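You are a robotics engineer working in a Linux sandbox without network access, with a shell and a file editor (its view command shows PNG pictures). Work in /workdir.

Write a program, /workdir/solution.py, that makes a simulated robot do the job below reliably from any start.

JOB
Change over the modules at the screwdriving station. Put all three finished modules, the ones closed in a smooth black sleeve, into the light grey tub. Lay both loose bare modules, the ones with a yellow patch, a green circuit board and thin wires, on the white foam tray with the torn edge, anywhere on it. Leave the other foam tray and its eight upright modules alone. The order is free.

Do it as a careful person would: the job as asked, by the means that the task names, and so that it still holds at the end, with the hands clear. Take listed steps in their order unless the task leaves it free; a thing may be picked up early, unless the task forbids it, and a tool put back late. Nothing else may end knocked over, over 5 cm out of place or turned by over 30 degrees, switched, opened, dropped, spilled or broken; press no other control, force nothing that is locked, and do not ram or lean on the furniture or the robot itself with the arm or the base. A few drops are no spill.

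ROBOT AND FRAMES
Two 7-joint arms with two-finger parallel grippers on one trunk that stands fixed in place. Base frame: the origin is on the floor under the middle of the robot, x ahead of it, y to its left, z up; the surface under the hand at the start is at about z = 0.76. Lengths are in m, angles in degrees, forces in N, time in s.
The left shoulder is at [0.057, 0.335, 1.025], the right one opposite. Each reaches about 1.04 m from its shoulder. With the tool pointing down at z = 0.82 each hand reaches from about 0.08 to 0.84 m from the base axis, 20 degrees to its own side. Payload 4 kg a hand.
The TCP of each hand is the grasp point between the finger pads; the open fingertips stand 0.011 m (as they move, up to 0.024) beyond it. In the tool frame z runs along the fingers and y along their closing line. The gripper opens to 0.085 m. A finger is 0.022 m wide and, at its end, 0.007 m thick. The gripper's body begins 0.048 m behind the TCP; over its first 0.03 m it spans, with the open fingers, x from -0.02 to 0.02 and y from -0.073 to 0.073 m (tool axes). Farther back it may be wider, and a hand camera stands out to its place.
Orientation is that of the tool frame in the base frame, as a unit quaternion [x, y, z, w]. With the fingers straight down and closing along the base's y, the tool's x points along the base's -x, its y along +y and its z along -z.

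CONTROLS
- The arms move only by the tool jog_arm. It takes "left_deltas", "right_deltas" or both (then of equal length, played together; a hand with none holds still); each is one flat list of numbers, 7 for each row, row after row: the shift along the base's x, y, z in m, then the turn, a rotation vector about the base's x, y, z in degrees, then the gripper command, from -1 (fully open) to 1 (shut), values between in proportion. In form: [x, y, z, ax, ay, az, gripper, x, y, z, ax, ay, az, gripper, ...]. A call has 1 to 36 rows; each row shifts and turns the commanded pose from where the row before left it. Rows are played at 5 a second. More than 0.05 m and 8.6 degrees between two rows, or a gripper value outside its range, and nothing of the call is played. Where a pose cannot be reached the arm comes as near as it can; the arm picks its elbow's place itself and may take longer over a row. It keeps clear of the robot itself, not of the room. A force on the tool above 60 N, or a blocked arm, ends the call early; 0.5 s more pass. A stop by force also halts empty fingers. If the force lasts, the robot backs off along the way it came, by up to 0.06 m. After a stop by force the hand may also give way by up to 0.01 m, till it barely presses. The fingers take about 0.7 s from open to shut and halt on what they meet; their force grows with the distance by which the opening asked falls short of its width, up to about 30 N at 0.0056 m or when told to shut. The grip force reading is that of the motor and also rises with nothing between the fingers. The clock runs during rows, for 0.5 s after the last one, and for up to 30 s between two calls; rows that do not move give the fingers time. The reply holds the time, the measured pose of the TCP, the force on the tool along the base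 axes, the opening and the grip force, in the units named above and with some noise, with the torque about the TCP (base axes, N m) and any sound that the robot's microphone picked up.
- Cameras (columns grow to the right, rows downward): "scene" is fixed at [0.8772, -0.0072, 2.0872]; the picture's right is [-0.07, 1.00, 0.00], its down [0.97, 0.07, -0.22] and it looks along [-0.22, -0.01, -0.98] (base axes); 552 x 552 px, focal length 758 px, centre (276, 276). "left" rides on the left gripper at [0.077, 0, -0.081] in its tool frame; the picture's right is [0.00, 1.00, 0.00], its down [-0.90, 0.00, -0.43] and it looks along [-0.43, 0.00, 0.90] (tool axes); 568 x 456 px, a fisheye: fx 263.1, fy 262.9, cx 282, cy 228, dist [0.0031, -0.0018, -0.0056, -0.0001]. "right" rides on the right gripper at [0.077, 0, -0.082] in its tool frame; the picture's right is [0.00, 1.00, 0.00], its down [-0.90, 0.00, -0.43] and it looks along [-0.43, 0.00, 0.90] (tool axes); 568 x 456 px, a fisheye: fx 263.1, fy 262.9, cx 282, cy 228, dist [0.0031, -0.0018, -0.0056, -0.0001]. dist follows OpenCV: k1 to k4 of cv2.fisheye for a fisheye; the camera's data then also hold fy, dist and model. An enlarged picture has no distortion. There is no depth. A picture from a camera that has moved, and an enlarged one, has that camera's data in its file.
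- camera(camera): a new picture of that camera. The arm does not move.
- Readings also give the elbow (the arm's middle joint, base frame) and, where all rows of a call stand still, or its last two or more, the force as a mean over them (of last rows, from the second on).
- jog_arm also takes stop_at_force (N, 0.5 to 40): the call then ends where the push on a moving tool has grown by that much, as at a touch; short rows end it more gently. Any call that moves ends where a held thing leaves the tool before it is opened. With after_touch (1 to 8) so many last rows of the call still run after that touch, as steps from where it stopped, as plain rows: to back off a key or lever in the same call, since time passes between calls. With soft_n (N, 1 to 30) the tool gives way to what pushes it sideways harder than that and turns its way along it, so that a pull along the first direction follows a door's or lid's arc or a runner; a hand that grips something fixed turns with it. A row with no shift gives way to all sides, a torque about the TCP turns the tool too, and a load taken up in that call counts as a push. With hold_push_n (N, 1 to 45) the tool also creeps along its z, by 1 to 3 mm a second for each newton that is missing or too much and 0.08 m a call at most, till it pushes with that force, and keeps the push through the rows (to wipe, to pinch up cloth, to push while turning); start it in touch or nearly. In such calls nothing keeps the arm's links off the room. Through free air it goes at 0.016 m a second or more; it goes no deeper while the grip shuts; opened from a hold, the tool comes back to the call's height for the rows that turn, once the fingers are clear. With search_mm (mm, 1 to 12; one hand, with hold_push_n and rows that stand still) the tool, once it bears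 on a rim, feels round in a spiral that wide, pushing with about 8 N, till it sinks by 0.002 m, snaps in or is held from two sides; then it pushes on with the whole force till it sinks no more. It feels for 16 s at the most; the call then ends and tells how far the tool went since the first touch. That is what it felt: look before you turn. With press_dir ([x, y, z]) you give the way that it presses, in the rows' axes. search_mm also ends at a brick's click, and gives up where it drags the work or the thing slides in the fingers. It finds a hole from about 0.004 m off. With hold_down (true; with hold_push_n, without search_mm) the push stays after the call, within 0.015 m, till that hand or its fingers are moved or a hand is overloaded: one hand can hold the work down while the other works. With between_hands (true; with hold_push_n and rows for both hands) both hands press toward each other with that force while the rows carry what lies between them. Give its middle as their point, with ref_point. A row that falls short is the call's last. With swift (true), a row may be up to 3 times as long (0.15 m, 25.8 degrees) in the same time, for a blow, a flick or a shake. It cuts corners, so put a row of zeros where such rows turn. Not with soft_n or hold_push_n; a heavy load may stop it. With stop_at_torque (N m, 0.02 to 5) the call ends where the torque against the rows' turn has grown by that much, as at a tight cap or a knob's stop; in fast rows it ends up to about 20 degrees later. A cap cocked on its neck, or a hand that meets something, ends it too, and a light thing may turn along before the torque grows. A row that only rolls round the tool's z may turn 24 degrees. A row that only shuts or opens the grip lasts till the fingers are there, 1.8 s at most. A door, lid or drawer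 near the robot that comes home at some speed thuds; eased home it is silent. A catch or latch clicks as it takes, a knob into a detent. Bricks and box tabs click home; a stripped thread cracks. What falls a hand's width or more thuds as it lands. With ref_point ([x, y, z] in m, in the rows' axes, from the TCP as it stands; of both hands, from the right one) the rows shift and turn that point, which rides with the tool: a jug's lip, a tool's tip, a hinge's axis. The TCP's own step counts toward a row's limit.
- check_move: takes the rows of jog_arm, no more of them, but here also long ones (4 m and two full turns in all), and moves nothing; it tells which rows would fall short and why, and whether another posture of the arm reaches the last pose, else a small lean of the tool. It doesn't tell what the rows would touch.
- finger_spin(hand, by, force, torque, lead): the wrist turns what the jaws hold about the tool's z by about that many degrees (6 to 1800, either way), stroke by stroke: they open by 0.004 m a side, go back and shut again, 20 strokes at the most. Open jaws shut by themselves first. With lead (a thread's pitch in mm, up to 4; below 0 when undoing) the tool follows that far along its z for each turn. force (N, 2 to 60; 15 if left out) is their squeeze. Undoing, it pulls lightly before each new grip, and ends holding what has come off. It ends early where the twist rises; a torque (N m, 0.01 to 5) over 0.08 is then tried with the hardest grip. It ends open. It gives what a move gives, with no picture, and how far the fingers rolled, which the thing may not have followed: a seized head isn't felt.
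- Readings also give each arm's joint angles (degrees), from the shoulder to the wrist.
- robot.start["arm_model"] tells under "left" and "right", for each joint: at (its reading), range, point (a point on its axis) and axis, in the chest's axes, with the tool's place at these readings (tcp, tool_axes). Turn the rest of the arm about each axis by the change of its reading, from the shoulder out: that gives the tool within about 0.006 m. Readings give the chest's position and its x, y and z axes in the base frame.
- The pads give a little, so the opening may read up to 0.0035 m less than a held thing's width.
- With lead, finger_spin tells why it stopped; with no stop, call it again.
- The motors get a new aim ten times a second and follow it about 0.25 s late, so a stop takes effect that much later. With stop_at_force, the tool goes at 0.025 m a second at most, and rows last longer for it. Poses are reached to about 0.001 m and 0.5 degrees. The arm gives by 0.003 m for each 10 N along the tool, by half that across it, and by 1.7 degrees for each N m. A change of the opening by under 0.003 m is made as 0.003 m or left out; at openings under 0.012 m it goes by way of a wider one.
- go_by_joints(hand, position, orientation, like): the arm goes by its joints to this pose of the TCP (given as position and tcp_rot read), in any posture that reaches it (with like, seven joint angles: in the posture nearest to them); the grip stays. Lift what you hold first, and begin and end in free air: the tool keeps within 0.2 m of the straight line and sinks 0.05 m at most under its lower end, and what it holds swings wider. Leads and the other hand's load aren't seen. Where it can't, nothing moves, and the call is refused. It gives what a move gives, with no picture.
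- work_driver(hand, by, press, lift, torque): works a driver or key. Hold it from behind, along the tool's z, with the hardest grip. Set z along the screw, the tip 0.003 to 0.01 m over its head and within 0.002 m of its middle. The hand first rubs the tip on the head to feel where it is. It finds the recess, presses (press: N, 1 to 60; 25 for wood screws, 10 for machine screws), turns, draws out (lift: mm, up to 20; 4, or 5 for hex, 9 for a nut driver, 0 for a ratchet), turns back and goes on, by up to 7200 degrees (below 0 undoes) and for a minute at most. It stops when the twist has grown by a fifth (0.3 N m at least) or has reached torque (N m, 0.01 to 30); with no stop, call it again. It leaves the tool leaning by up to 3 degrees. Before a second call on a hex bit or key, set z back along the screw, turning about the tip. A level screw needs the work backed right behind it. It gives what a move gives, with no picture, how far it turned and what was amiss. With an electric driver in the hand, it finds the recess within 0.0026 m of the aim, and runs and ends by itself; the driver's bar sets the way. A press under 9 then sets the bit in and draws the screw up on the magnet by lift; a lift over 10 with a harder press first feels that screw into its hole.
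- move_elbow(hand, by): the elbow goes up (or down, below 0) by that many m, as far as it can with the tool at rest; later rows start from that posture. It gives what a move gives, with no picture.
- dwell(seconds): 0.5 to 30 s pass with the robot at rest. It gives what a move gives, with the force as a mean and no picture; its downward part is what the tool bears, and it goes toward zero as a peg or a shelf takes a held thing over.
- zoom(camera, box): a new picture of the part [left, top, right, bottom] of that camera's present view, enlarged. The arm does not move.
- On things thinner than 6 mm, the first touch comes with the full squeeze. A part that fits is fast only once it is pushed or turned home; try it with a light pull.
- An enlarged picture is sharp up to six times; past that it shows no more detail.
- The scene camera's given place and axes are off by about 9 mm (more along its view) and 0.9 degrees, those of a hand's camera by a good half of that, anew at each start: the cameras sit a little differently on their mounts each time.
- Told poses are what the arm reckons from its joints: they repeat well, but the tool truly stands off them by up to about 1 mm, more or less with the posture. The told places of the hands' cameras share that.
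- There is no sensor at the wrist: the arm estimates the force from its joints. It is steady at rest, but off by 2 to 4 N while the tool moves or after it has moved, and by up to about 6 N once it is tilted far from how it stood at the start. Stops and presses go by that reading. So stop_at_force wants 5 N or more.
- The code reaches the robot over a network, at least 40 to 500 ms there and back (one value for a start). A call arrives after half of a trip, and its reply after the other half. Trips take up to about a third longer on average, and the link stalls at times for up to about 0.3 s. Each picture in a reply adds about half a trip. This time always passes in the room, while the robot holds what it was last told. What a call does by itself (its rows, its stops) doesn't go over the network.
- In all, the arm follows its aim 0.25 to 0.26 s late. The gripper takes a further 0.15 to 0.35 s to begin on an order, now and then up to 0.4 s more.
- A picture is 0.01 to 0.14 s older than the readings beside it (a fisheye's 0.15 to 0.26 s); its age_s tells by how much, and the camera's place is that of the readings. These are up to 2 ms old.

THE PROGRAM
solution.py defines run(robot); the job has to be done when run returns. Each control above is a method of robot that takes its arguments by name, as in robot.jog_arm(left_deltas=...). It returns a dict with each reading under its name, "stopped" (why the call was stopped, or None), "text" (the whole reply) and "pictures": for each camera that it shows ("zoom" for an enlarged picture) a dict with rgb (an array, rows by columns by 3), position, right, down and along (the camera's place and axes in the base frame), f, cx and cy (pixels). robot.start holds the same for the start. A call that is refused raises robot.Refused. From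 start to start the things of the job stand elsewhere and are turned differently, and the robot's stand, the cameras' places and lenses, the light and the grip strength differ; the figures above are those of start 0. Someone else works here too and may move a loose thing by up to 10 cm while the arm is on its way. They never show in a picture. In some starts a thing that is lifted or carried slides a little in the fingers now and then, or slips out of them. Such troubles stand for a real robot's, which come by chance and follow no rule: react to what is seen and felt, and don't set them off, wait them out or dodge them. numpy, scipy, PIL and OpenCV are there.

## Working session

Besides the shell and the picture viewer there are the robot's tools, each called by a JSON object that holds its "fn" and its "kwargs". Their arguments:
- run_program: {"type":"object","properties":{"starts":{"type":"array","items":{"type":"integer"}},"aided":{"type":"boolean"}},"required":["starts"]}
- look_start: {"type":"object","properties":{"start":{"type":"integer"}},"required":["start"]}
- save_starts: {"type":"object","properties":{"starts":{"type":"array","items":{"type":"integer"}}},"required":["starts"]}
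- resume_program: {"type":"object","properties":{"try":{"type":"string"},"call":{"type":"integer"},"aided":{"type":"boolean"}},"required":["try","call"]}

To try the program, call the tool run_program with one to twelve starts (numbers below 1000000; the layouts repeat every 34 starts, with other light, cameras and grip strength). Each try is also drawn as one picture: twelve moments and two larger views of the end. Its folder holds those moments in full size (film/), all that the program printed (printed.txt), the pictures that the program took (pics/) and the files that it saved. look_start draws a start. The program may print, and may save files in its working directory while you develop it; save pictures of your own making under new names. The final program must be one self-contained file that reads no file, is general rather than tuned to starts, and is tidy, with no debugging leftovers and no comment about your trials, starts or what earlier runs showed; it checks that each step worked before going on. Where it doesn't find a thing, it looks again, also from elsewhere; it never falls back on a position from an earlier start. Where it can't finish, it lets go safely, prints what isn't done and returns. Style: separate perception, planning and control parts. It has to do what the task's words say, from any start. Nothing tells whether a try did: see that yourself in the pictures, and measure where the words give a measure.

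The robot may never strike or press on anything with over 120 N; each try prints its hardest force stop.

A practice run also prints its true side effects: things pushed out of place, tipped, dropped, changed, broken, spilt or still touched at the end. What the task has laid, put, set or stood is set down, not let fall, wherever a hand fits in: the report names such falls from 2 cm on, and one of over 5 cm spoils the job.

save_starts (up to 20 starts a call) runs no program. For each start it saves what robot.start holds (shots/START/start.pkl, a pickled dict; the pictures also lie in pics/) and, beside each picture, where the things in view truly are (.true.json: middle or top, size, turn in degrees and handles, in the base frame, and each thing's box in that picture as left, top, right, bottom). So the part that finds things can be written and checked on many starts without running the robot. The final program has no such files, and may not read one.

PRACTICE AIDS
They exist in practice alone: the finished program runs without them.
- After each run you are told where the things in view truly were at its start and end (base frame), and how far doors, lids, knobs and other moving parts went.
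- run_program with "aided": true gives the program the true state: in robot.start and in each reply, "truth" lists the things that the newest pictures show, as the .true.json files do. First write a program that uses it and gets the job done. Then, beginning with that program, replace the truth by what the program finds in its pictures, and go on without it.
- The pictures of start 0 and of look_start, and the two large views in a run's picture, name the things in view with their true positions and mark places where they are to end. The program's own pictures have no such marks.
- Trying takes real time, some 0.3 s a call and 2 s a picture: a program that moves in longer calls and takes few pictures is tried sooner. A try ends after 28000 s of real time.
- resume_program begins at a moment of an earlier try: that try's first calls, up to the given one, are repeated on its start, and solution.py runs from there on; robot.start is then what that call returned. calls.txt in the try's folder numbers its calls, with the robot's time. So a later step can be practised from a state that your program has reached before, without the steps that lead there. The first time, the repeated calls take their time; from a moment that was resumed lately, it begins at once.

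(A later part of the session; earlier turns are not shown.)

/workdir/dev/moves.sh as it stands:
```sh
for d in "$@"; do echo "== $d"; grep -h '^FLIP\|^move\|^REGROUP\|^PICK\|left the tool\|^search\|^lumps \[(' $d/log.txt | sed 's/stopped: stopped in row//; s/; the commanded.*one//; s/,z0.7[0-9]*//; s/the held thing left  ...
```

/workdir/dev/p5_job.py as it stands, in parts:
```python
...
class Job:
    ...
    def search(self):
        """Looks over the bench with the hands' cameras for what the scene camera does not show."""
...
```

{"fn": "run_program", "kwargs": {"starts": [103,105,106,107,108,109], "aided": true}}

```text
start 103: the program ran to its end; ended at 706 s after 232 calls; force stops 0; side effects: none; picture: runs/029_start103/film.png
truly, at the start (base frame, m): finished module middle [0.773, -0.255, 0.783], turned -95.0 degrees; pass tub middle [0.765, 0.008, 0.777], turned -95.0 degrees; finished module middle [0.841, -0.216, 0.783], turned -95.0 degrees; sleeved module middle [0.645, -0.098, 0.769], turned -48.0 degrees; electronics module middle [0.465, 0.044, 0.769], turned 102.0 degrees; torn foam tray top [0.79, -0.222, 0.774], turned -98.0 degrees; electronics module middle [0.539, -0.057, 0.769], turned -1.0 degrees; screwdriver trigger middle [0.577, -0.429, 0.803], turned to -0.0 degrees (shut 0.0, open 3.0); clear screw tube middle [0.639, -0.43, 0.823]; screwdriver direction switch middle [0.525, -0.461, 0.8], slid to -0.004 (shut -0.004, open 0.004); separator door middle [0.755, -0.42, 0.974], turned to 0.0 degrees (shut 0.0, open 110.0); auto-feed screwdriver middle [0.622, -0.382, 0.782], turned -145.0 degrees; vibration dial middle [0.741, -0.487, 1.068], turned to -0.0 degrees (shut -110.0, open 110.0); feeder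 power switch middle [0.709, -0.555, 1.075], turned to 24.0 degrees (shut -24.0, open 24.0); counter reset button middle [0.778, -0.548, 1.062], slid to -0.0 (shut 0.0, open 0.002); screwdriver hose bundle middle [0.645, -0.547, 0.767]
truly, at the end (base frame, m): finished module middle [0.744, -0.011, 0.773], turned -95.0 degrees; pass tub middle [0.765, 0.01, 0.777], turned -96.0 degrees; finished module middle [0.783, -0.015, 0.773], turned -95.0 degrees; sleeved module middle [0.773, 0.046, 0.773], turned -10.0 degrees; electronics module middle [0.804, -0.253, 0.783], turned -13.0 degrees; torn foam tray top [0.808, -0.222, 0.774], turned -104.0 degrees; electronics module middle [0.814, -0.192, 0.781], turned -14.0 degrees; screwdriver direction switch middle [0.525, -0.461, 0.8], slid to -0.004 (shut -0.004, open 0.004); screwdriver trigger middle [0.577, -0.429, 0.803], turned to -0.0 degrees (shut 0.0, open 3.0); auto-feed screwdriver middle [0.622, -0.382, 0.782], turned -145.0 degrees; clear screw tube middle [0.639, -0.43, 0.823]; screwdriver hose bundle middle [0.645, -0.547, 0.767]
truly, parts that move: screwdriver trigger turns from 0 (shut) to 3 (open) degrees: -0 at the start, -0 to -0 on the way, -0 at the end; screwdriver direction switch slides from -4 (shut) to 4 (open) mm: -4 at the start, -4 to -4 on the way, -4 at the end; separator door turns from 0 (shut) to 110 (open) degrees: 0 at the start, 0 to 0 on the way, 0 at the end; vibration dial turns from -110 (shut) to 110 (open) degrees: -0 at the start, -0 to -0 on the way, -0 at the end; feeder power switch turns from -24 (shut) to 24 (open) degrees: 24 at the start, 24 to 24 on the way, 24 at the end; counter reset button slides from 0 (shut) to 2 (open) mm: -0 at the start, -0 to -0 on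 the way, -0 at the end; manual feed button slides from 0 (shut) to 2 (open) mm: -0 at the start, -0 to -0 on the way, -0 at the end; change bit button slides from 0 (shut) to 2 (open) mm: -0 at the start, -0 to -0 on the way, -0 at the end
The sleeved module slipped out of the right hand; looking for it.
The bare module slipped out of the right hand; looking for it.
The bare module slipped out of the left hand; looking for it.
The bare module slipped out of the right hand; looking for it.
Done: three modules in the tub, two on the tray.
cpu 310

start 105: the program ran to its end; ended at 401 s after 129 calls; force stops 0; side effects: electronics module was let fall 3 cm into its place; picture: runs/029_start105/film.png
truly, at the start (base frame, m): finished module middle [0.844, -0.214, 0.783], turned -91.0 degrees; pass tub middle [0.819, 0.048, 0.777], turned -91.0 degrees; finished module middle [0.909, -0.171, 0.783], turned -91.0 degrees; sleeved module middle [0.644, -0.136, 0.769], turned -57.0 degrees; electronics module middle [0.646, 0.071, 0.769], turned -157.0 degrees; torn foam tray top [0.859, -0.18, 0.774], turned -95.0 degrees; electronics module middle [0.612, -0.04, 0.769], turned -96.0 degrees; screwdriver direction switch middle [0.609, -0.435, 0.8], slid to -0.004 (shut -0.004, open 0.004); tape strip middle [0.761, -0.024, 0.76], turned -92.0 degrees; screwdriver trigger middle [0.659, -0.4, 0.803], turned to -0.0 degrees (shut 0.0, open 3.0)
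truly, at the end (base frame, m): finished module middle [0.8, 0.017, 0.773], turned -89.0 degrees; pass tub middle [0.818, 0.044, 0.777], turned -90.0 degrees; finished module middle [0.84, 0.019, 0.773], turned -90.0 degrees; sleeved module middle [0.814, 0.074, 0.773], turned -1.0 degrees; electronics module middle [0.856, -0.21, 0.783], turned 176.0 degrees; torn foam tray top [0.859, -0.18, 0.774], turned -95.0 degrees; electronics module middle [0.832, -0.155, 0.783], turned -168.0 degrees; screwdriver direction switch middle [0.609, -0.435, 0.8], slid to -0.004 (shut -0.004, open 0.004); screwdriver trigger middle [0.659, -0.4, 0.803], turned to -0.0 degrees (shut 0.0, open 3.0); auto-feed screwdriver middle [0.701, -0.35, 0.782], turned -141.0 degrees; clear screw tube middle [0.72, -0.397, 0.823]
truly, parts that move: screwdriver direction switch slides from -4 (shut) to 4 (open) mm: -4 at the start, -4 to -4 on the way, -4 at the end; screwdriver trigger turns from 0 (shut) to 3 (open) degrees: -0 at the start, -0 to -0 on the way, -0 at the end; separator door turns from 0 (shut) to 110 (open) degrees: 0 at the start, 0 to 0 on the way, 0 at the end; manual feed button slides from 0 (shut) to 2 (open) mm: -0 at the start, -0 to -0 on the way, -0 at the end; change bit button slides from 0 (shut) to 2 (open) mm: -0 at the start, -0 to -0 on the way, -0 at the end
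The sleeved module slipped out of the left hand; looking for it.
The bare module slipped out of the right hand; looking for it.
The bare module slipped out of the right hand; looking for it.
Done: three modules in the tub, two on the tray.
cpu 170

start 106: the program ran to its end; ended at 458 s after 142 calls; force stops 0; side effects: none; picture: runs/029_start106/film.png
truly, at the start (base frame, m): finished module middle [0.814, -0.198, 0.783], turned -90.0 degrees; pass tub middle [0.784, 0.063, 0.777], turned -90.0 degrees; finished module middle [0.878, -0.154, 0.783], turned -90.0 degrees; sleeved module middle [0.666, -0.109, 0.769], turned 148.0 degrees; electronics module middle [0.503, 0.039, 0.769], turned 114.0 degrees; torn foam tray top [0.828, -0.164, 0.774], turned -94.0 degrees; electronics module middle [0.561, -0.101, 0.769], turned -165.0 degrees; screwdriver direction switch middle [0.583, -0.425, 0.8], slid to -0.004 (shut -0.004, open 0.004); screwdriver trigger middle [0.633, -0.389, 0.803], turned to -0.0 degrees (shut 0.0, open 3.0); clear screw tube middle [0.694, -0.384, 0.823]; auto-feed screwdriver middle [0.674, -0.337, 0.782], turned -140.0 degrees; separator door middle [0.809, -0.365, 0.974], turned to 0.0 degrees (shut 0.0, open 110.0); tape strip middle [0.727, -0.01, 0.76], turned -91.0 degrees; vibration dial middle [0.801, -0.432, 1.068], turned to -0.0 degrees (shut -110.0, open 110.0); feeder power switch middle [0.775, -0.503, 1.075], turned to 24.0 degrees (shut -24.0, open 24.0); screwdriver hose bundle middle [0.71, -0.5, 0.767]
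truly, at the end (base frame, m): finished module middle [0.807, 0.081, 0.773], turned -90.0 degrees; pass tub middle [0.783, 0.064, 0.777], turned -90.0 degrees; finished module middle [0.783, 0.033, 0.773], turned -15.0 degrees; sleeved module middle [0.767, 0.092, 0.773], turned -1.0 degrees; electronics module middle [0.826, -0.133, 0.781], turned -4.0 degrees; torn foam tray top [0.828, -0.164, 0.774], turned -94.0 degrees; electronics module middle [0.824, -0.195, 0.783], turned 177.0 degrees; screwdriver direction switch middle [0.583, -0.425, 0.8], slid to -0.004 (shut -0.004, open 0.004); screwdriver trigger middle [0.633, -0.389, 0.803], turned to -0.0 degrees (shut 0.0, open 3.0); auto-feed screwdriver middle [0.674, -0.337, 0.782], turned -140.0 degrees; clear screw tube middle [0.694, -0.384, 0.823]
truly, parts that move: screwdriver direction switch slides from -4 (shut) to 4 (open) mm: -4 at the start, -4 to -4 on the way, -4 at the end; screwdriver trigger turns from 0 (shut) to 3 (open) degrees: -0 at the start, -0 to -0 on the way, -0 at the end; separator door turns from 0 (shut) to 110 (open) degrees: 0 at the start, 0 to 0 on the way, 0 at the end; vibration dial turns from -110 (shut) to 110 (open) degrees: -0 at the start, -0 to -0 on the way, -0 at the end; feeder power switch turns from -24 (shut) to 24 (open) degrees: 24 at the start, 24 to 24 on the way, 24 at the end; counter reset button slides from 0 (shut) to 2 (open) mm: -0 at the start, -0 to -0 on the way, -0 at the end; manual feed button slides from 0 (shut) to 2 (open) mm: -0 at the start, -0 to -0 on the way, -0 at the end; change bit button slides from 0 (shut) to 2 (open) mm: -0 at the start, -0 to -0 on the way, -0 at the end
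The sleeved module slipped out of the left hand; looking for it.
Done: three modules in the tub, two on the tray.
cpu 201

start 107: the program ran to its end; ended at 841 s after 254 calls; force stops 0; side effects: electronics module was let fall 3 cm into its place; picture: runs/029_start107/film.png
truly, at the start (base frame, m): finished module middle [0.82, -0.285, 0.783], turned -95.0 degrees; pass tub middle [0.812, -0.022, 0.777], turned -95.0 degrees; finished module middle [0.888, -0.246, 0.783], turned -95.0 degrees; sleeved module middle [0.712, -0.172, 0.769], turned -7.0 degrees; electronics module middle [0.713, 0.127, 0.769], turned -2.0 degrees; torn foam tray top [0.837, -0.252, 0.774], turned -99.0 degrees; electronics module middle [0.719, -0.022, 0.769], turned 89.0 degrees; tape strip middle [0.75, -0.09, 0.76], turned -96.0 degrees; screwdriver direction switch middle [0.57, -0.49, 0.8], slid to -0.004 (shut -0.004, open 0.004); screwdriver trigger middle [0.623, -0.458, 0.803], turned to -0.0 degrees (shut 0.0, open 3.0)
truly, at the end (base frame, m): finished module middle [0.791, -0.042, 0.773], turned -95.0 degrees; pass tub middle [0.813, -0.022, 0.777], turned -95.0 degrees; finished module middle [0.831, -0.046, 0.773], turned -95.0 degrees; sleeved module middle [0.823, 0.015, 0.773], turned -9.0 degrees; electronics module middle [0.854, -0.224, 0.783], turned -10.0 degrees; torn foam tray top [0.837, -0.252, 0.774], turned -99.0 degrees; electronics module middle [0.798, -0.272, 0.783], turned -28.0 degrees; screwdriver trigger middle [0.623, -0.458, 0.803], turned to -0.0 degrees (shut 0.0, open 3.0); auto-feed screwdriver middle [0.668, -0.411, 0.782], turned -145.0 degrees; clear screw tube middle [0.684, -0.459, 0.823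]
truly, parts that move: screwdriver direction switch slides from -4 (shut) to 4 (open) mm: -4 at the start, -4 to -4 on the way, -4 at the end; screwdriver trigger turns from 0 (shut) to 3 (open) degrees: -0 at the start, -0 to -0 on the way, -0 at the end; separator door turns from 0 (shut) to 110 (open) degrees: 0 at the start, 0 to 0 on the way, 0 at the end; manual feed button slides from 0 (shut) to 2 (open) mm: -0 at the start, -0 to -0 on the way, -0 at the end; change bit button slides from 0 (shut) to 2 (open) mm: -0 at the start, -0 to -0 on the way, -0 at the end
The bare module slipped out of the right hand; looking for it.
The bare module slipped out of the right hand; looking for it.
The bare module slipped out of the right hand; looking for it.
Done: three modules in the tub, two on the tray.
cpu 387

start 108: the program ran to its end; ended at 1168 s after 330 calls; force stops 0; side effects: none; picture: runs/029_start108/film.png
truly, at the start (base frame, m): finished module middle [0.802, -0.197, 0.783], turned -91.0 degrees; pass tub middle [0.777, 0.064, 0.777], turned -91.0 degrees; finished module middle [0.867, -0.154, 0.783], turned -91.0 degrees; sleeved module middle [0.616, -0.079, 0.769], turned -66.0 degrees; electronics module middle [0.593, 0.177, 0.769], turned 97.0 degrees; torn foam tray top [0.817, -0.163, 0.774], turned -95.0 degrees; electronics module middle [0.523, -0.026, 0.769], turned -113.0 degrees; screwdriver trigger middle [0.617, -0.384, 0.803], turned to -0.0 degrees (shut 0.0, open 3.0); screwdriver direction switch middle [0.567, -0.419, 0.8], slid to -0.004 (shut -0.004, open 0.004); clear screw tube middle [0.678, -0.38, 0.823]; auto-feed screwdriver middle [0.659, -0.333, 0.782], turned -141.0 degrees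; separator door middle [0.794, -0.364, 0.974], turned to 0.0 degrees (shut 0.0, open 110.0); screwdriver hose bundle middle [0.691, -0.496, 0.767]; screw feeder middle [0.889, -0.479, 0.91], turned -175.0 degrees; torn foam tray middle [0.811, -0.164, 0.767], turned -95.0 degrees; tape strip middle [0.719, -0.007, 0.76], turned -92.0 degrees
truly, at the end (base frame, m): finished module middle [0.778, 0.071, 0.791], turned -34.0 degrees; pass tub middle [0.778, 0.065, 0.777], turned -92.0 degrees; finished module middle [0.778, 0.06, 0.773], turned -48.0 degrees; sleeved module middle [0.803, 0.105, 0.782], turned 43.0 degrees; electronics module middle [0.81, -0.194, 0.783], turned -5.0 degrees; torn foam tray top [0.817, -0.163, 0.774], turned -95.0 degrees; electronics module middle [0.803, -0.128, 0.783], turned -169.0 degrees; screwdriver direction switch middle [0.567, -0.419, 0.8], slid to -0.004 (shut -0.004, open 0.004); screwdriver trigger middle [0.617, -0.384, 0.803], turned to -0.0 degrees (shut 0.0, open 3.0); auto-feed screwdriver middle [0.659, -0.333, 0.782], turned -141.0 degrees; clear screw tube middle [0.678, -0.38, 0.823]
truly, parts that move: screwdriver trigger turns from 0 (shut) to 3 (open) degrees: -0 at the start, -0 to -0 on the way, -0 at the end; screwdriver direction switch slides from -4 (shut) to 4 (open) mm: -4 at the start, -4 to -4 on the way, -4 at the end; separator door turns from 0 (shut) to 110 (open) degrees: 0 at the start, 0 to 0 on the way, 0 at the end; manual feed button slides from 0 (shut) to 2 (open) mm: -0 at the start, -0 to -0 on the way, -0 at the end; change bit button slides from 0 (shut) to 2 (open) mm: -0 at the start, -0 to -0 on the way, -0 at the end
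The sleeved module slipped out of the left hand; looking for it.
The sleeved module slipped out of the left hand; looking for it.
The sleeved module slipped out of the left hand; looking for it.
Not done: 2 sleeved module(s) not seen in the tub
cpu 612

start 109: the program ran to its end; ended at 443 s after 141 calls; force stops 0; side effects: none; picture: runs/029_start109/film.png
truly, at the start (base frame, m): finished module middle [0.804, -0.208, 0.783], turned -92.0 degrees; pass tub middle [0.781, 0.054, 0.777], turned -92.0 degrees; finished module middle [0.87, -0.166, 0.783], turned -92.0 degrees; sleeved module middle [0.495, -0.121, 0.769], turned -97.0 degrees; electronics module middle [0.671, 0.185, 0.769], turned 45.0 degrees; torn foam tray top [0.819, -0.174, 0.774], turned -95.0 degrees; electronics module middle [0.552, -0.037, 0.769], turned 87.0 degrees; screwdriver direction switch middle [0.568, -0.428, 0.8], slid to -0.004 (shut -0.004, open 0.004); screwdriver trigger middle [0.618, -0.393, 0.803], turned to -0.0 degrees (shut 0.0, open 3.0); clear screw tube middle [0.679, -0.39, 0.823]; vibration dial middle [0.785, -0.442, 1.068], turned to -0.0 degrees (shut -110.0, open 110.0); auto-feed screwdriver middle [0.66, -0.343, 0.782], turned -142.0 degrees; separator door middle [0.795, -0.374, 0.974], turned to 0.0 degrees (shut 0.0, open 110.0); feeder power switch middle [0.757, -0.512, 1.075], turned to 24.0 degrees (shut -24.0, open 24.0); screwdriver hose bundle middle [0.692, -0.507, 0.767]; tape strip middle [0.723, -0.017, 0.76], turned -92.0 degrees
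truly, at the end (base frame, m): finished module middle [0.801, 0.029, 0.773], turned -91.0 degrees; pass tub middle [0.78, 0.053, 0.777], turned -91.0 degrees; finished module middle [0.759, 0.019, 0.773], turned -85.0 degrees; sleeved module middle [0.77, 0.078, 0.773], turned 1.0 degrees; electronics module middle [0.819, -0.143, 0.781], turned -5.0 degrees; torn foam tray top [0.819, -0.174, 0.774], turned -95.0 degrees; electronics module middle [0.814, -0.205, 0.783], turned -5.0 degrees; screwdriver direction switch middle [0.568, -0.428, 0.8], slid to -0.004 (shut -0.004, open 0.004); screwdriver trigger middle [0.618, -0.393, 0.803], turned to -0.0 degrees (shut 0.0, open 3.0); auto-feed screwdriver middle [0.66, -0.343, 0.782], turned -142.0 degrees; clear screw tube middle [0.679, -0.39, 0.823]
truly, parts that move: screwdriver direction switch slides from -4 (shut) to 4 (open) mm: -4 at the start, -4 to -4 on the way, -4 at the end; screwdriver trigger turns from 0 (shut) to 3 (open) degrees: -0 at the start, -0 to -0 on the way, -0 at the end; vibration dial turns from -110 (shut) to 110 (open) degrees: -0 at the start, -0 to -0 on the way, -0 at the end; separator door turns from 0 (shut) to 110 (open) degrees: 0 at the start, 0 to 0 on the way, 0 at the end; feeder power switch turns from -24 (shut) to 24 (open) degrees: 24 at the start, 24 to 24 on the way, 24 at the end; manual feed button slides from 0 (shut) to 2 (open) mm: -0 at the start, -0 to -0 on the way, -0 at the end; change bit button slides from 0 (shut) to 2 (open) mm: -0 at the start, -0 to -0 on the way, -0 at the end
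The sleeved module slipped out of the left hand; looking for it.
The sleeved module slipped out of the right hand; looking for it.
The bare module slipped out of the right hand; looking for it.
Done: three modules in the tub, two on the tray.
cpu 195
```

```bash
cd /workdir && bash dev/moves.sh runs/029_start10{3,5,6,7,8,9}
```

```text
== runs/029_start103
sleeved(0.6430,-0.0944,-48.4,L0.71) left l24 h-48 layout 0.2|sleeved(0.8402,-0.2111,-95.1,L0.38) right l30 h-5 layout 1.4|sleeved(0.7724,-0.2492,-94.9,L0.52) right l30 h-5 layout 1.6|sleeved(0.6438,0.0057,-100.1,L0.57) left l30 h-10 layout 1.5|bare(0.5178,-0.0554,-1.6,L0.50) right l24 h-2 tray 0.3|lumps [([0.709, -0.181], -143)]|bare(0.7090,-0.1805,-143.0,L0.00)* right l0 h7 righting 4.4|PICK FAILED -0.0001|lumps [([0.731, -0.178], 168), ([0.862, -0.207], 165)]|bare(0.7313,-0.1775,167.5,L0.00)* left l0 h-12 righting 2.5|lumps [([0.863, -0.219], 169)]|bare(0.5760,-0.1084,-35.7,L0.50) left l42 h-36 tray 0.6|lumps [([0.863, -0.215], 169)]|bare(0.7577,-0.1767,-13.7,L0.38) right l24 h-14 tray 0.2|lumps [([0.863, -0.219], 169)]|bare(0.4702,0.0254,100.9,L0.48) right l21 h101 tray 0.8|lumps [([0.864, -0.214], 169)]|bare(0.6801,-0.1800,12.9,L0.35) right l24 h-30 nudge 1.7|lumps [([0.863, -0.219], 169)]|bare(0.6628,-0.1661,34.6,L0.38) right l24 h35 tray 0.2|lumps [([0.864, -0.214], 169)]|
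== runs/029_start105
sleeved(0.6427,-0.1338,-56.9,L0.74) left l24 h-57 layout 0.3|sleeved(0.9103,-0.1683,-91.4,L0.52) right l36 h-1 layout 1.6|sleeved(0.8445,-0.2109,-91.1,L0.65) right l30 h-1 layout 3.9|bare(0.6653,0.0792,-157.6,L0.46) right l27 h22 tray 0.1|    4 (right hand): SLIP|bare(0.6768,0.0665,-146.8,L0.43) right l27 h33 tray 0.1|bare(0.6141,-0.0183,-95.9,L0.55) right l30 h84 tray 0.8|
== runs/029_start106
sleeved(0.6685,-0.1099,148.0,L0.64) left l24 h-32 layout 0.2|sleeved(0.8770,-0.1505,-89.8,L0.49) right l33 h0 tub floor 2.0|sleeved(0.7797,0.0337,-14.7,L0.53) left l-21 h-15 righting 6.5|PICK FAILED -0.0003|sleeved(0.7798,0.0337,-14.5,L0.53) left l0 h-15 righting 8.3|PICK FAILED 0.0001|lumps [([0.78, 0.029], 150)]|sleeved(0.8119,-0.1941,-89.8,L0.48) right l33 h0 tub floor 10.2|lumps [([0.78, 0.03], 153)]|bare(0.5811,-0.0938,-165.2,L0.48) right l24 h15 tray 0.1|lumps [([0.781, 0.03], 147)]|bare(0.5110,0.0218,113.2,L0.45) right l24 h113 tray 1.0|lumps [([0.78, 0.03], 153)]|
== runs/029_start107
sleeved(0.7079,-0.1703,-7.1,L0.74) left l27 h-7 layout 0.6|sleeved(0.8861,-0.2423,-95.4,L0.53) right l30 h-5 layout 1.4|sleeved(0.8177,-0.2798,-95.1,L0.61) right l30 h-5 layout 1.6|bare(0.6951,0.1289,-1.7,L0.50) right l24 h-2 tray 0.3|bare(0.7197,-0.0436,88.1,L0.43) left l24 h-30 nudge 0.7|bare(0.7197,-0.0436,88.2,L0.43) left l24 h-30 nudge 0.7|bare(0.7197,-0.0436,88.1,L0.43) left l24 h-30 nudge 0.7|bare(0.7197,-0.0436,88.1,L0.43) left l24 h-30 nudge 0.7|bare(0.7197,-0.0436,88.1,L0.43) right l21 h88 tray 1.5|bare(0.7523,-0.1949,13.2,L0.24) right l45 h1 tray 3.2|bare(0.7093,-0.2237,-24.8,L0.43) right l24 h0 nudge 1.6|bare(0.6910,-0.2286,-20.6,L0.47) right l24 h0 nudge 0.9|bare(0.6910,-0.2286,-20.5,L0.47) right l24 h0 nudge 0.9|bare(0.6910,-0.2286,-20.5,L0.47) right l24 h0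 nudge 0.9|bare(0.6910,-0.2286,-20.5,L0.47) right l24 h-21 tray 0.3|bare(0.7760,-0.2076,-8.1,L0.27) right l45 h-8 tray 4.0|
== runs/029_start108
sleeved(0.6138,-0.0749,-66.0,L0.50) left l24 h-66 layout 0.4|    6 (left hand): SLIP|sleeved(0.6142,-0.0750,-65.4,L0.48) left l24 h-65 layout 0.3|sleeved(0.7091,0.0849,12.4,L0.37) right l45 h60 nudge 3.3|sleeved(0.7069,0.1521,11.8,L0.47) right l24 h30 nudge 0.9|sleeved(0.7067,0.1543,11.9,L0.47) right l24 h30 nudge 0.8|sleeved(0.7065,0.1544,11.5,L0.45) right l24 h30 nudge 0.8|sleeved(0.7066,0.1544,11.5,L0.46) left l24 h11 layout 0.3|lumps [([0.771, 0.093], 155)]|sleeved(0.8646,-0.1503,-91.4,L0.28) right l30 h-1 tub floor 1.2|lumps [([0.772, 0.097], 154)]|sleeved(0.7718,0.0971,153.9,L0.00)* left l-21 h-26 righting 6.5|PICK FAILED -0.0012|lumps [([0.774, 0.101], 163)]|sleeved(0.7704,0.0445,-47.0,L0.59) left l-21 h-47 righting 6.6|PICK FAILED -0.0003|lumps [([0.773, 0.101], 159)]|sleeved(0.7734,0.1008,158.7,L0.00)* left l0 h-21 righting 8.3|PICK FAILED -0.0003|lumps [([0.773, 0.1], 161)]|sleeved(0.7728,0.0997,160.5,L0.00)* right l0 h11 righting 8.5|PICK FAILED 0.0|lumps [([0.771, 0.096], 151)]|sleeved(0.7996,-0.1924,-91.6,L0.49) right l30 h-2 tub pile 1.8|lumps [([0.776, 0.104], 160), ([0.759, 0.033], -126)]|sleeved(0.7768,-0.1722,178.4,L0.23) right l24 h-2 tub pile 0.6|lumps [([0.776, 0.104], 162), ([0.759, 0.033], -125)]|sleeved(0.7750,0.0590,-32.4,L0.49) left l21 h-32 layout 0.3|lumps [([0.776, 0.104], 161), ([0.759, 0.034], -125)]|sleeved(0.7750,0.0590,-32.0,L0.49) left l24 h-32 layout 0.2|PICK FAILED 0.0304|lumps [([0.771, 0.063], 171)]|sleeved(0.7768,-0.1720,177.3,L0.22) right l24 h-3 bench 0.2|lumps [([0.771, 0.062], 171)]|sleeved(0.8466,-0.1776,175.0,L0.15) left l42 h-29 tub floor 31.7|lumps [([0.77, 0.048], 150), ([0.774, 0.102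], 160)]|bare(0.5323,-0.0046,-113.4,L0.41) right l24 h67 tray 0.2|lumps [([0.77, 0.048], 150), ([0.776, 0.104], 162)]|sleeved(0.7699,0.0483,150.1,L0.00)* left l-21 h-15 righting 7.5|PICK FAILED -0.0007|lumps [([0.762, 0.052], -131)]|sleeved(0.7793,0.0769,-34.9,L0.45) right l30 h55 bench 2.3|lumps [([0.762, 0.052], -130)]|sleeved(0.7793,0.0769,-35.0,L0.45) right l30 h55 bench 2.2|lumps [([0.774, 0.066], 144)]|sleeved(0.8467,-0.1777,175.3,L0.14) right l30 h-5 tub floor 29.0|lumps [([0.774, 0.066], 144)]|bare(0.5961,0.1562,96.7,L0.30) right l21 h97 tray 0.6|lumps [([0.774, 0.066], 144)]|
== runs/029_start109
sleeved(0.4959,-0.1166,-97.0,L0.77) left l24 h-97 layout 0.7|sleeved(0.8691,-0.1615,-91.5,L0.50) right l30 h-1 layout 1.4|sleeved(0.8034,-0.2034,-91.0,L0.57) right l30 h-1 layout 1.5|bare(0.6571,0.1716,44.9,L0.44) right l24 h45 tray 0.1|bare(0.5509,-0.0585,87.0,L0.53) right l21 h87 tray 0.7|bare(0.4921,-0.0712,93.4,L0.53) right l18 h93 tray 0.8|bare(0.7602,-0.1942,-13.0,L0.31) right l21 h-13 tray 1.7|
```

```bash
cd /workdir && cat dev/ends.py dev/recs.py dev/brief.py | head -60; grep -v '^found\|^scene fits\|^mount\|^station' runs/029_start108/log.txt | grep -v '^  \[[0-9]*\] scene$' | sed 's/bare([^)]*)[,]* *//g; s/tray([^)]*)[,]* *//g' | cut -c1-230 | head -70
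```

```text
"""sheet of the tub and tray as the last survey saw them"""
exec(open('/workdir/dev/feat.py').read().split("if __name__")[0])
ims=[]
for d in sys.argv[1:]:
    d,_,k=d.partition(':'); cor=np.zeros(6); ns=[]; S=[]
    for l in open(d+'/log.txt'):
        if l.startswith('  ['): ns.append(int(l[3:l.index(']')]))
        if l.startswith('scene gaps'):
            r=load(f'{d}/rec_{ns[-1]:03d}.pkl'); cor[:3]+=axes_of(r['pic'])[:,:2]@np.mean(eval(l[10:]),axis=0)
        if l.startswith('survey'): S.append((ns[-5:],P(l)))
    n,th=S[int(k or -1)]; V=[View(load(f'{d}/rec_{i:03d}.pkl')['pic'],cor) for i in n[1:]]
    for t in th[-2:]:
        c,s=max((v.flatten(t.xy-0.1,(250,250),0.0008,0.78) for v in V),key=lambda o:o[1].sum())
        for m in th[:-2]:
            p=((m.xy-t.xy+0.1)/0.0008).astype(int); cv2.circle(c,(int(p[1]),int(p[0])),3,(255,0,255) if m.kind=='bare' else (0,255,255),-1)
        cv2.putText(c,d[-7:],(2,12),0,0.45,(255,255,0)) if c.dtype==np.uint8 else None
        ims.append(c)
sheet(ims,4,'/workdir/dev/o.png')
import pickle,glob,cv2,numpy as np
def load(f):
    r=pickle.load(open(f,'rb')); r['pic']['rgb']=cv2.imdecode(r['pic']['rgb'],1); r['file']=f; return r
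def recs(run,tags=None):
    for f in sorted(glob.glob(f'/workdir/runs/{run}/rec_*.pkl')):
        r=load(f)
        if tags is None or r['tag'] in tags: yield r
def sheet(ims,cols,out,size=None):
    ims=[np.ascontiguousarray(i if i.ndim==3 else np.dstack([i]*3)).astype(np.uint8) for i in ims]
    if size: ims=[cv2.resize(i,size,interpolation=cv2.INTER_AREA if i.shape[1]>size[0] else cv2.INTER_CUBIC) for i in ims]
    h=max(i.shape[0] for i in ims); w=max(i.shape[1] for i in ims)
    W=np.zeros((h*((len(ims)+cols-1)//cols),w*cols,3),np.uint8)
    for k,i in enumerate(ims): W[h*(k//cols):h*(k//cols)+i.shape[0],w*(k%cols):w*(k%cols)+i.shape[1]]=i
    cv2.imwrite(out,W[...,::-1])
import sys,re
for d in sys.argv[1:]:
    L=open(d+'/log.txt').read().splitlines(); mv=[l for l in L if l.startswith('move')]
    S=[re.findall(r'(sleeved|bare|tub|tray)\([^)]*L([\d.]+)\)',l) for l in L if l.startswith('survey')]
    low={k:min(float(v) for s in S for kk,v in s if kk==k) for k in('sleeved','bare','tub','tray')}
    ap=[]
    for i,l in enumerate(L):
        if l.startswith('move'):
            m=re.match(r'move (\w+)\(([-\d.]+),([-\d.]+)',l); f=next((x for x in L[i:] if x.startswith('found')),'')
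            c=[float(q[3]) for q in re.findall(r'(\w+)\(([-\d.]+),([-\d.]+),[^)]*L([\d.]+)\)',f) if q[0]==m[1] and abs(float(q[1])-float(m[2]))<.02 and abs(float(q[2])-float(m[3]))<.02]
            ap.append(max(c,default=0))
    odd=[l[:70] for l in L if l.startswith(('PICK','search','DROP')) or l.startswith('lumps') and l!='lumps []' or l.startswith('   stopped') and 'as much as' not in l]
    print(d[5:],'moves',len(mv),'counts',{len(s) for s in S},'low',list(low.values()),'close',ap,'touch',[round(1000*float(l.split()[1]),1) for l in L if l.startswith('touch')],'spot',[round(float(l.split()[-3]),1) for l in L if l.startswith('spot')],odd)
  [0] left TRUTH [sleeved(0.8021,-0.1932,-91.0,z0.774,L0.00), tub(0.7770,0.0640,-91.0,z0.760,L0.00), sleeved(0.8671,-0.1502,-91.0,z0.774,L0.00), sleeved(0.6145,-0.0755,-66.0,z0.760,L0.00), ]
  [1] left TRUTH [sleeved(0.8021,-0.1932,-91.0,z0.774,L0.00), tub(0.7770,0.0640,-91.0,z0.760,L0.00), sleeved(0.8671,-0.1502,-91.0,z0.774,L0.00), sleeved(0.6145,-0.0755,-66.0,z0.760,L0.00), ]
  [2] right TRUTH [sleeved(0.8021,-0.1932,-91.0,z0.774,L0.00), tub(0.7770,0.0640,-91.0,z0.760,L0.00), sleeved(0.8671,-0.1502,-91.0,z0.774,L0.00), sleeved(0.6145,-0.0755,-66.0,z0.760,L0.00), ]
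  [3] right TRUTH [sleeved(0.8021,-0.1932,-91.0,z0.774,L0.00), tub(0.7770,0.0640,-91.0,z0.760,L0.00), sleeved(0.8671,-0.1502,-91.0,z0.774,L0.00), sleeved(0.6145,-0.0755,-66.0,z0.760,L0.00), ]
  [4] scene TRUTH [sleeved(0.8021,-0.1932,-91.0,z0.774,L0.00), tub(0.7770,0.0640,-91.0,z0.760,L0.00), sleeved(0.8671,-0.1502,-91.0,z0.774,L0.00), sleeved(0.6145,-0.0755,-66.0,z0.760,L0.00), ]
  [5] scene TRUTH [sleeved(0.8021,-0.1932,-91.0,z0.774,L0.00), tub(0.7770,0.0640,-91.0,z0.760,L0.00), sleeved(0.8671,-0.1502,-91.0,z0.774,L0.00), sleeved(0.6145,-0.0755,-66.0,z0.760,L0.00), ]
  [6] scene TRUTH [sleeved(0.8021,-0.1932,-91.0,z0.774,L0.00), tub(0.7770,0.0640,-91.0,z0.760,L0.00), sleeved(0.8671,-0.1502,-91.0,z0.774,L0.00), sleeved(0.6145,-0.0755,-66.0,z0.760,L0.00), ]
  [7] scene TRUTH [sleeved(0.8021,-0.1932,-91.0,z0.774,L0.00), tub(0.7770,0.0640,-91.0,z0.760,L0.00), sleeved(0.8671,-0.1502,-91.0,z0.774,L0.00), sleeved(0.6145,-0.0755,-66.0,z0.760,L0.00), ]
  [8] scene TRUTH [sleeved(0.8021,-0.1932,-91.0,z0.774,L0.00), tub(0.7770,0.0640,-91.0,z0.760,L0.00), sleeved(0.8671,-0.1502,-91.0,z0.774,L0.00), sleeved(0.6145,-0.0755,-66.0,z0.760,L0.00), ]
  [9] scene TRUTH [sleeved(0.8021,-0.1932,-91.0,z0.774,L0.00), tub(0.7770,0.0640,-91.0,z0.760,L0.00), sleeved(0.8671,-0.1502,-91.0,z0.774,L0.00), sleeved(0.6145,-0.0755,-66.0,z0.760,L0.00), ]
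lumps []
survey [sleeved(0.6138,-0.0749,-66.0,z0.760,L0.50), sleeved(0.7998,-0.1925,-92.9,z0.774,L0.47), sleeved(0.8646,-0.1503,-91.3,z0.774,L0.29), ] tub(0.7764,0.0638,88.7,z0.760,L0.72) 
move sleeved(0.6138,-0.0749,-66.0,z0.760,L0.50) left lean 24 heading -66 layout 0.4 t 39.0
  [10] left TRUTH [sleeved(0.8021,-0.1932,-91.0,z0.774,L0.00), tub(0.7770,0.0640,-91.0,z0.760,L0.00), sleeved(0.8671,-0.1502,-91.0,z0.774,L0.00), sleeved(0.6145,-0.0755,-66.0,z0.760,L0.00), ]
grip 0.0352 0.0354
   stopped: stopped in row 6 (left hand): the held thing left the tool; the commanded pose is now the measured one t 75.0
  [11] scene TRUTH [sleeved(0.8021,-0.1932,-91.0,z0.774,L0.00), tub(0.7770,0.0640,-91.0,z0.760,L0.00), sleeved(0.8671,-0.1502,-91.0,z0.774,L0.00), sleeved(0.6144,-0.0756,-65.0,z0.760,L0.00), ]
  [12] scene TRUTH [sleeved(0.8021,-0.1932,-91.0,z0.774,L0.00), tub(0.7770,0.0640,-91.0,z0.760,L0.00), sleeved(0.8671,-0.1502,-91.0,z0.774,L0.00), sleeved(0.6144,-0.0756,-65.0,z0.760,L0.00), ]
  [13] scene TRUTH [sleeved(0.8021,-0.1932,-91.0,z0.774,L0.00), tub(0.7770,0.0640,-91.0,z0.760,L0.00), sleeved(0.8671,-0.1502,-91.0,z0.774,L0.00), sleeved(0.6144,-0.0756,-65.0,z0.760,L0.00), ]
  [14] scene TRUTH [sleeved(0.8021,-0.1932,-91.0,z0.774,L0.00), tub(0.7770,0.0640,-91.0,z0.760,L0.00), sleeved(0.8671,-0.1502,-91.0,z0.774,L0.00), sleeved(0.6144,-0.0756,-65.0,z0.760,L0.00), ]
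  [15] scene TRUTH [sleeved(0.8021,-0.1932,-91.0,z0.774,L0.00), tub(0.7770,0.0640,-91.0,z0.760,L0.00), sleeved(0.8671,-0.1502,-91.0,z0.774,L0.00), sleeved(0.6144,-0.0756,-65.0,z0.760,L0.00), ]
lumps []
survey [sleeved(0.6142,-0.0750,-65.4,z0.760,L0.48), sleeved(0.7997,-0.1924,-91.7,z0.774,L0.48), sleeved(0.8647,-0.1503,-91.3,z0.774,L0.28), ] tub(0.7763,0.0638,88.7,z0.760,L0.71) 
move sleeved(0.6142,-0.0750,-65.4,z0.760,L0.48) left lean 24 heading -65 layout 0.3 t 83.5
  [16] left TRUTH [sleeved(0.8021,-0.1932,-91.0,z0.774,L0.00), tub(0.7770,0.0640,-91.0,z0.760,L0.00), sleeved(0.8671,-0.1502,-91.0,z0.774,L0.00), sleeved(0.6144,-0.0756,-65.0,z0.760,L0.00), ]
grip 0.0352 0.0354
DROPPED sleeved
  [17] scene TRUTH [sleeved(0.8021,-0.1932,-91.0,z0.774,L0.00), tub(0.7780,0.0650,-92.0,z0.760,L0.00), sleeved(0.8671,-0.1502,-91.0,z0.774,L0.00), sleeved(0.7093,0.0852,12.0,z0.760,L0.00), ]
  [18] scene TRUTH [sleeved(0.8021,-0.1932,-91.0,z0.774,L0.00), tub(0.7780,0.0650,-92.0,z0.760,L0.00), sleeved(0.8671,-0.1502,-91.0,z0.774,L0.00), sleeved(0.7093,0.0852,12.0,z0.760,L0.00), ]
  [19] scene TRUTH [sleeved(0.8021,-0.1932,-91.0,z0.774,L0.00), tub(0.7780,0.0650,-92.0,z0.760,L0.00), sleeved(0.8671,-0.1502,-91.0,z0.774,L0.00), sleeved(0.7093,0.0852,12.0,z0.760,L0.00), ]
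  [20] scene TRUTH [sleeved(0.8021,-0.1932,-91.0,z0.774,L0.00), tub(0.7780,0.0650,-92.0,z0.760,L0.00), sleeved(0.8671,-0.1502,-91.0,z0.774,L0.00), sleeved(0.7093,0.0852,12.0,z0.760,L0.00), ]
  [21] scene TRUTH [sleeved(0.8021,-0.1932,-91.0,z0.774,L0.00), tub(0.7780,0.0650,-92.0,z0.760,L0.00), sleeved(0.8671,-0.1502,-91.0,z0.774,L0.00), sleeved(0.7093,0.0852,12.0,z0.760,L0.00), ]
lumps []
survey [sleeved(0.7996,-0.1924,-91.8,z0.774,L0.48), sleeved(0.7091,0.0849,12.4,z0.760,L0.37), sleeved(0.8647,-0.1503,-91.3,z0.774,L0.28), ] tub(0.7771,0.0641,87.7,z0.760,L0.70) 
move sleeved(0.7091,0.0849,12.4,z0.760,L0.37) right lean 45 heading 60 nudge 3.3 t 129.9
  [22] scene TRUTH [sleeved(0.8021,-0.1932,-91.0,z0.774,L0.00), tub(0.7780,0.0650,-92.0,z0.760,L0.00), sleeved(0.8671,-0.1502,-91.0,z0.774,L0.00), sleeved(0.7073,0.1532,12.0,z0.760,L0.00), ]
  [23] scene TRUTH [sleeved(0.8021,-0.1932,-91.0,z0.774,L0.00), tub(0.7780,0.0650,-92.0,z0.760,L0.00), sleeved(0.8671,-0.1502,-91.0,z0.774,L0.00), sleeved(0.7073,0.1532,12.0,z0.760,L0.00), ]
  [24] scene TRUTH [sleeved(0.8021,-0.1932,-91.0,z0.774,L0.00), tub(0.7780,0.0650,-92.0,z0.760,L0.00), sleeved(0.8671,-0.1502,-91.0,z0.774,L0.00), sleeved(0.7073,0.1532,12.0,z0.760,L0.00), ]
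  [25] scene TRUTH [sleeved(0.8021,-0.1932,-91.0,z0.774,L0.00), tub(0.7780,0.0650,-92.0,z0.760,L0.00), sleeved(0.8671,-0.1502,-91.0,z0.774,L0.00), sleeved(0.7073,0.1532,12.0,z0.760,L0.00), ]
  [26] scene TRUTH [sleeved(0.8021,-0.1932,-91.0,z0.774,L0.00), tub(0.7780,0.0650,-92.0,z0.760,L0.00), sleeved(0.8671,-0.1502,-91.0,z0.774,L0.00), sleeved(0.7073,0.1532,12.0,z0.760,L0.00), ]
lumps []
survey [sleeved(0.7995,-0.1924,-91.4,z0.774,L0.48), sleeved(0.7069,0.1521,11.8,z0.760,L0.47), sleeved(0.8645,-0.1503,-91.3,z0.774,L0.28), ] tub(0.7771,0.0641,87.7,z0.760,L0.71) 
move sleeved(0.7069,0.1521,11.8,z0.760,L0.47) right lean 24 heading 30 nudge 0.9 t 176.9
  [27] scene TRUTH [sleeved(0.8021,-0.1932,-91.0,z0.774,L0.00), tub(0.7780,0.0650,-92.0,z0.760,L0.00), sleeved(0.8671,-0.1502,-91.0,z0.774,L0.00), sleeved(0.7063,0.1552,12.0,z0.760,L0.00), ]
  [28] scene TRUTH [sleeved(0.8021,-0.1932,-91.0,z0.774,L0.00), tub(0.7780,0.0650,-92.0,z0.760,L0.00), sleeved(0.8671,-0.1502,-91.0,z0.774,L0.00), sleeved(0.7063,0.1552,12.0,z0.760,L0.00), ]
  [29] scene TRUTH [sleeved(0.8021,-0.1932,-91.0,z0.774,L0.00), tub(0.7780,0.0650,-92.0,z0.760,L0.00), sleeved(0.8671,-0.1502,-91.0,z0.774,L0.00), sleeved(0.7063,0.1552,12.0,z0.760,L0.00), ]
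  [30] scene TRUTH [sleeved(0.8021,-0.1932,-91.0,z0.774,L0.00), tub(0.7780,0.0650,-92.0,z0.760,L0.00), sleeved(0.8671,-0.1502,-91.0,z0.774,L0.00), sleeved(0.7063,0.1552,12.0,z0.760,L0.00), ]
  [31] scene TRUTH [sleeved(0.8021,-0.1932,-91.0,z0.774,L0.00), tub(0.7780,0.0650,-92.0,z0.760,L0.00), sleeved(0.8671,-0.1502,-91.0,z0.774,L0.00), sleeved(0.7063,0.1552,12.0,z0.760,L0.00), ]
lumps []
survey [sleeved(0.7996,-0.1924,-91.5,z0.774,L0.48), sleeved(0.7067,0.1543,11.9,z0.760,L0.47), sleeved(0.8646,-0.1503,-91.3,z0.774,L0.27), ] tub(0.7771,0.0641,87.7,z0.760,L0.71) 
move sleeved(0.7067,0.1543,11.9,z0.760,L0.47) right lean 24 heading 30 nudge 0.8 t 217.1
  [32] scene TRUTH [sleeved(0.8021,-0.1932,-91.0,z0.774,L0.00), tub(0.7780,0.0650,-92.0,z0.760,L0.00), sleeved(0.8671,-0.1502,-91.0,z0.774,L0.00), sleeved(0.7063,0.1562,12.0,z0.760,L0.00), ]
  [33] scene TRUTH [sleeved(0.8021,-0.1932,-91.0,z0.774,L0.00), tub(0.7780,0.0650,-92.0,z0.760,L0.00), sleeved(0.8671,-0.1502,-91.0,z0.774,L0.00), sleeved(0.7063,0.1562,12.0,z0.760,L0.00), ]
  [34] scene TRUTH [sleeved(0.8021,-0.1932,-91.0,z0.774,L0.00), tub(0.7780,0.0650,-92.0,z0.760,L0.00), sleeved(0.8671,-0.1502,-91.0,z0.774,L0.00), sleeved(0.7063,0.1562,12.0,z0.760,L0.00), ]
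  [35] scene TRUTH [sleeved(0.8021,-0.1932,-91.0,z0.774,L0.00), tub(0.7780,0.0650,-92.0,z0.760,L0.00), sleeved(0.8671,-0.1502,-91.0,z0.774,L0.00), sleeved(0.7063,0.1562,12.0,z0.760,L0.00), ]
  [36] scene TRUTH [sleeved(0.8021,-0.1932,-91.0,z0.774,L0.00), tub(0.7780,0.0650,-92.0,z0.760,L0.00), sleeved(0.8671,-0.1502,-91.0,z0.774,L0.00), sleeved(0.7063,0.1562,12.0,z0.760,L0.00), ]
lumps []
survey [sleeved(0.7996,-0.1924,-91.6,z0.774,L0.48), sleeved(0.7065,0.1544,11.5,z0.760,L0.45), sleeved(0.8647,-0.1503,-91.1,z0.774,L0.27), ] tub(0.7771,0.0641,87.7,z0.760,L0.71) 
move sleeved(0.7065,0.1544,11.5,z0.760,L0.45) right lean 24 heading 30 nudge 0.8 t 256.7
  [37] scene TRUTH [sleeved(0.8021,-0.1932,-91.0,z0.774,L0.00), tub(0.7780,0.0650,-92.0,z0.760,L0.00), sleeved(0.8671,-0.1502,-91.0,z0.774,L0.00), sleeved(0.7063,0.1562,12.0,z0.760,L0.00), ]
  [38] scene TRUTH [sleeved(0.8021,-0.1932,-91.0,z0.774,L0.00), tub(0.7780,0.0650,-92.0,z0.760,L0.00), sleeved(0.8671,-0.1502,-91.0,z0.774,L0.00), sleeved(0.7063,0.1562,12.0,z0.760,L0.00), ]
  [39] scene TRUTH [sleeved(0.8021,-0.1932,-91.0,z0.774,L0.00), tub(0.7780,0.0650,-92.0,z0.760,L0.00), sleeved(0.8671,-0.1502,-91.0,z0.774,L0.00), sleeved(0.7063,0.1562,12.0,z0.760,L0.00), ]
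  [40] scene TRUTH [sleeved(0.8021,-0.1932,-91.0,z0.774,L0.00), tub(0.7780,0.0650,-92.0,z0.760,L0.00), sleeved(0.8671,-0.1502,-91.0,z0.774,L0.00), sleeved(0.7063,0.1562,12.0,z0.760,L0.00), ]
  [41] scene TRUTH [sleeved(0.8021,-0.1932,-91.0,z0.774,L0.00), tub(0.7780,0.0650,-92.0,z0.760,L0.00), sleeved(0.8671,-0.1502,-91.0,z0.774,L0.00), sleeved(0.7063,0.1562,12.0,z0.760,L0.00), ]
lumps []
survey [sleeved(0.7996,-0.1924,-91.5,z0.774,L0.48), sleeved(0.7066,0.1544,11.5,z0.760,L0.46), sleeved(0.8646,-0.1503,-91.1,z0.774,L0.28), ] tub(0.7771,0.0641,87.7,z0.760,L0.71) 
move sleeved(0.7066,0.1544,11.5,z0.760,L0.46) left lean 24 heading 11 layout 0.3 t 296.5
  [42] left TRUTH [sleeved(0.8021,-0.1932,-91.0,z0.774,L0.00), tub(0.7780,0.0650,-92.0,z0.760,L0.00), sleeved(0.8671,-0.1502,-91.0,z0.774,L0.00), sleeved(0.7063,0.1562,12.0,z0.760,L0.00), ]
grip 0.0352 0.0354
  [43] left TRUTH [sleeved(0.8021,-0.1932,-91.0,z0.774,L0.00), tub(0.7780,0.0650,-92.0,z0.760,L0.00), sleeved(0.8671,-0.1502,-91.0,z0.774,L0.00), sleeved(0.7192,0.0922,-3.0,z0.807,L0.00), ]
```

```bash
cd /workdir && python - <<'EOF'
import glob,re
seen={}
for f in sorted(glob.glob('runs/*/log.txt')):
    L=[l for l in open(f).read().splitlines()]
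    s=f.split('/')[1]; st=s.split('start')[-1]
    ev=[]
    for i,l in enumerate(L):
        if 'left the tool' in l:
            prev=[x for x in L[:i] if x.startswith(('grip','spot','move','touch','held','DROP'))]
            mv=[x for x in prev if x.startswith('move')]
            nxt=[x for x in L[i:] if x.startswith('move')]
            ev.append((prev[-1].split()[0] if prev else '?', re.search(r'row (\d+)',l)[1], (mv[-1][5:30] if mv else ''), nxt[0][5:36] if nxt else ''))
    seen.setdefault(st,[]).append((s,ev))
print(len(seen),'starts;',sum(any(e for _,e in v) for v in seen.values()),'with slips')
for st,v in seen.items():
    for s,ev in v:
        if ev: print(s,ev)
EOF
```

```text
69 starts; 15 with slips
008_start4 [('grip', '5', 'sleeved(0.6710,-0.1102,14', 'sleeved(0.6779,-0.0910,152.3,z0'), ('grip', '7', 'bare(0.5852,-0.0949,-165.', 'bare(0.6694,-0.1187,-173.9,z0.7')]
013_start35 [('grip', '4', 'sleeved(0.6423,-0.0945,-4', 'sleeved(0.6472,-0.0886,-46.8,z0')]
018_start42 [('grip', '15', 'bare(0.7311,-0.1090,-164.', 'bare(0.5098,0.0178,-127.9,z0.76')]
019_start44 [('grip', '6', 'bare(0.5459,0.1245,-36.0,', 'bare(0.5568,0.1690,-32.3,z0.760'), ('spot', '5', 'bare(0.6163,-0.0211,-29.4', 'bare(0.6188,-0.0246,-33.4,z0.76')]
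024_start52 [('grip', '6', 'sleeved(0.7102,-0.1840,12', 'sleeved(0.7203,-0.1250,139.0,z0'), ('grip', '7', 'sleeved(0.8247,-0.2476,-9', 'sleeved(0.7883,-0.1893,-86.0,z0')]
024_start53 [('grip', '13', 'bare(0.5457,0.0487,-55.2,', 'bare(0.6205,-0.0391,-71.2,z0.76')]
024_start76 [('grip', '16', '', 'sleeved(0.6349,-0.0183,-116.7,z')]
024_start80 [('grip', '14', 'sleeved(0.4895,-0.1747,-1', 'sleeved(0.6613,0.0234,178.6,z0.'), ('grip', '13', 'bare(0.5435,-0.0772,89.6,', 'bare(0.4594,-0.0376,148.1,z0.76')]
026_start68 [('grip', '6', 'bare(0.5684,0.0433,-154.5', 'bare(0.5703,0.0431,-153.5,z0.76')]
025_start71 [('grip', '8', 'sleeved(0.6920,-0.1799,-5', 'sleeved(0.7207,-0.0810,-34.7,z0'), ('grip', '9', 'bare(0.6120,-0.0125,-96.2', 'bare(0.6748,-0.0534,-124.8,z0.7')]
025_start85 [('grip', '6', 'sleeved(0.6357,-0.0607,31', 'sleeved(0.6347,-0.0604,31.1,z0.')]
026_start84 [('grip', '5', 'bare(0.7068,-0.0627,176.0', 'bare(0.7378,-0.0862,-172.6,z0.7')]
026_start87 [('grip', '10', 'sleeved(0.8116,-0.2224,-9', 'sleeved(0.7716,-0.0980,-95.6,z0')]
029_start105 [('grip', '4', 'bare(0.6653,0.0792,-157.6', 'bare(0.6768,0.0665,-146.8,z0.76')]
029_start108 [('grip', '6', 'sleeved(0.6138,-0.0749,-6', 'sleeved(0.6142,-0.0750,-65.4,z0')]
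```

```bash
cd /workdir && python dev/ends.py runs/029_start108:7 runs/029_start108:8 runs/029_start108:13 runs/029_start108 runs/029_start103:5 runs/029_start103:6
```

```text
(no output)
```

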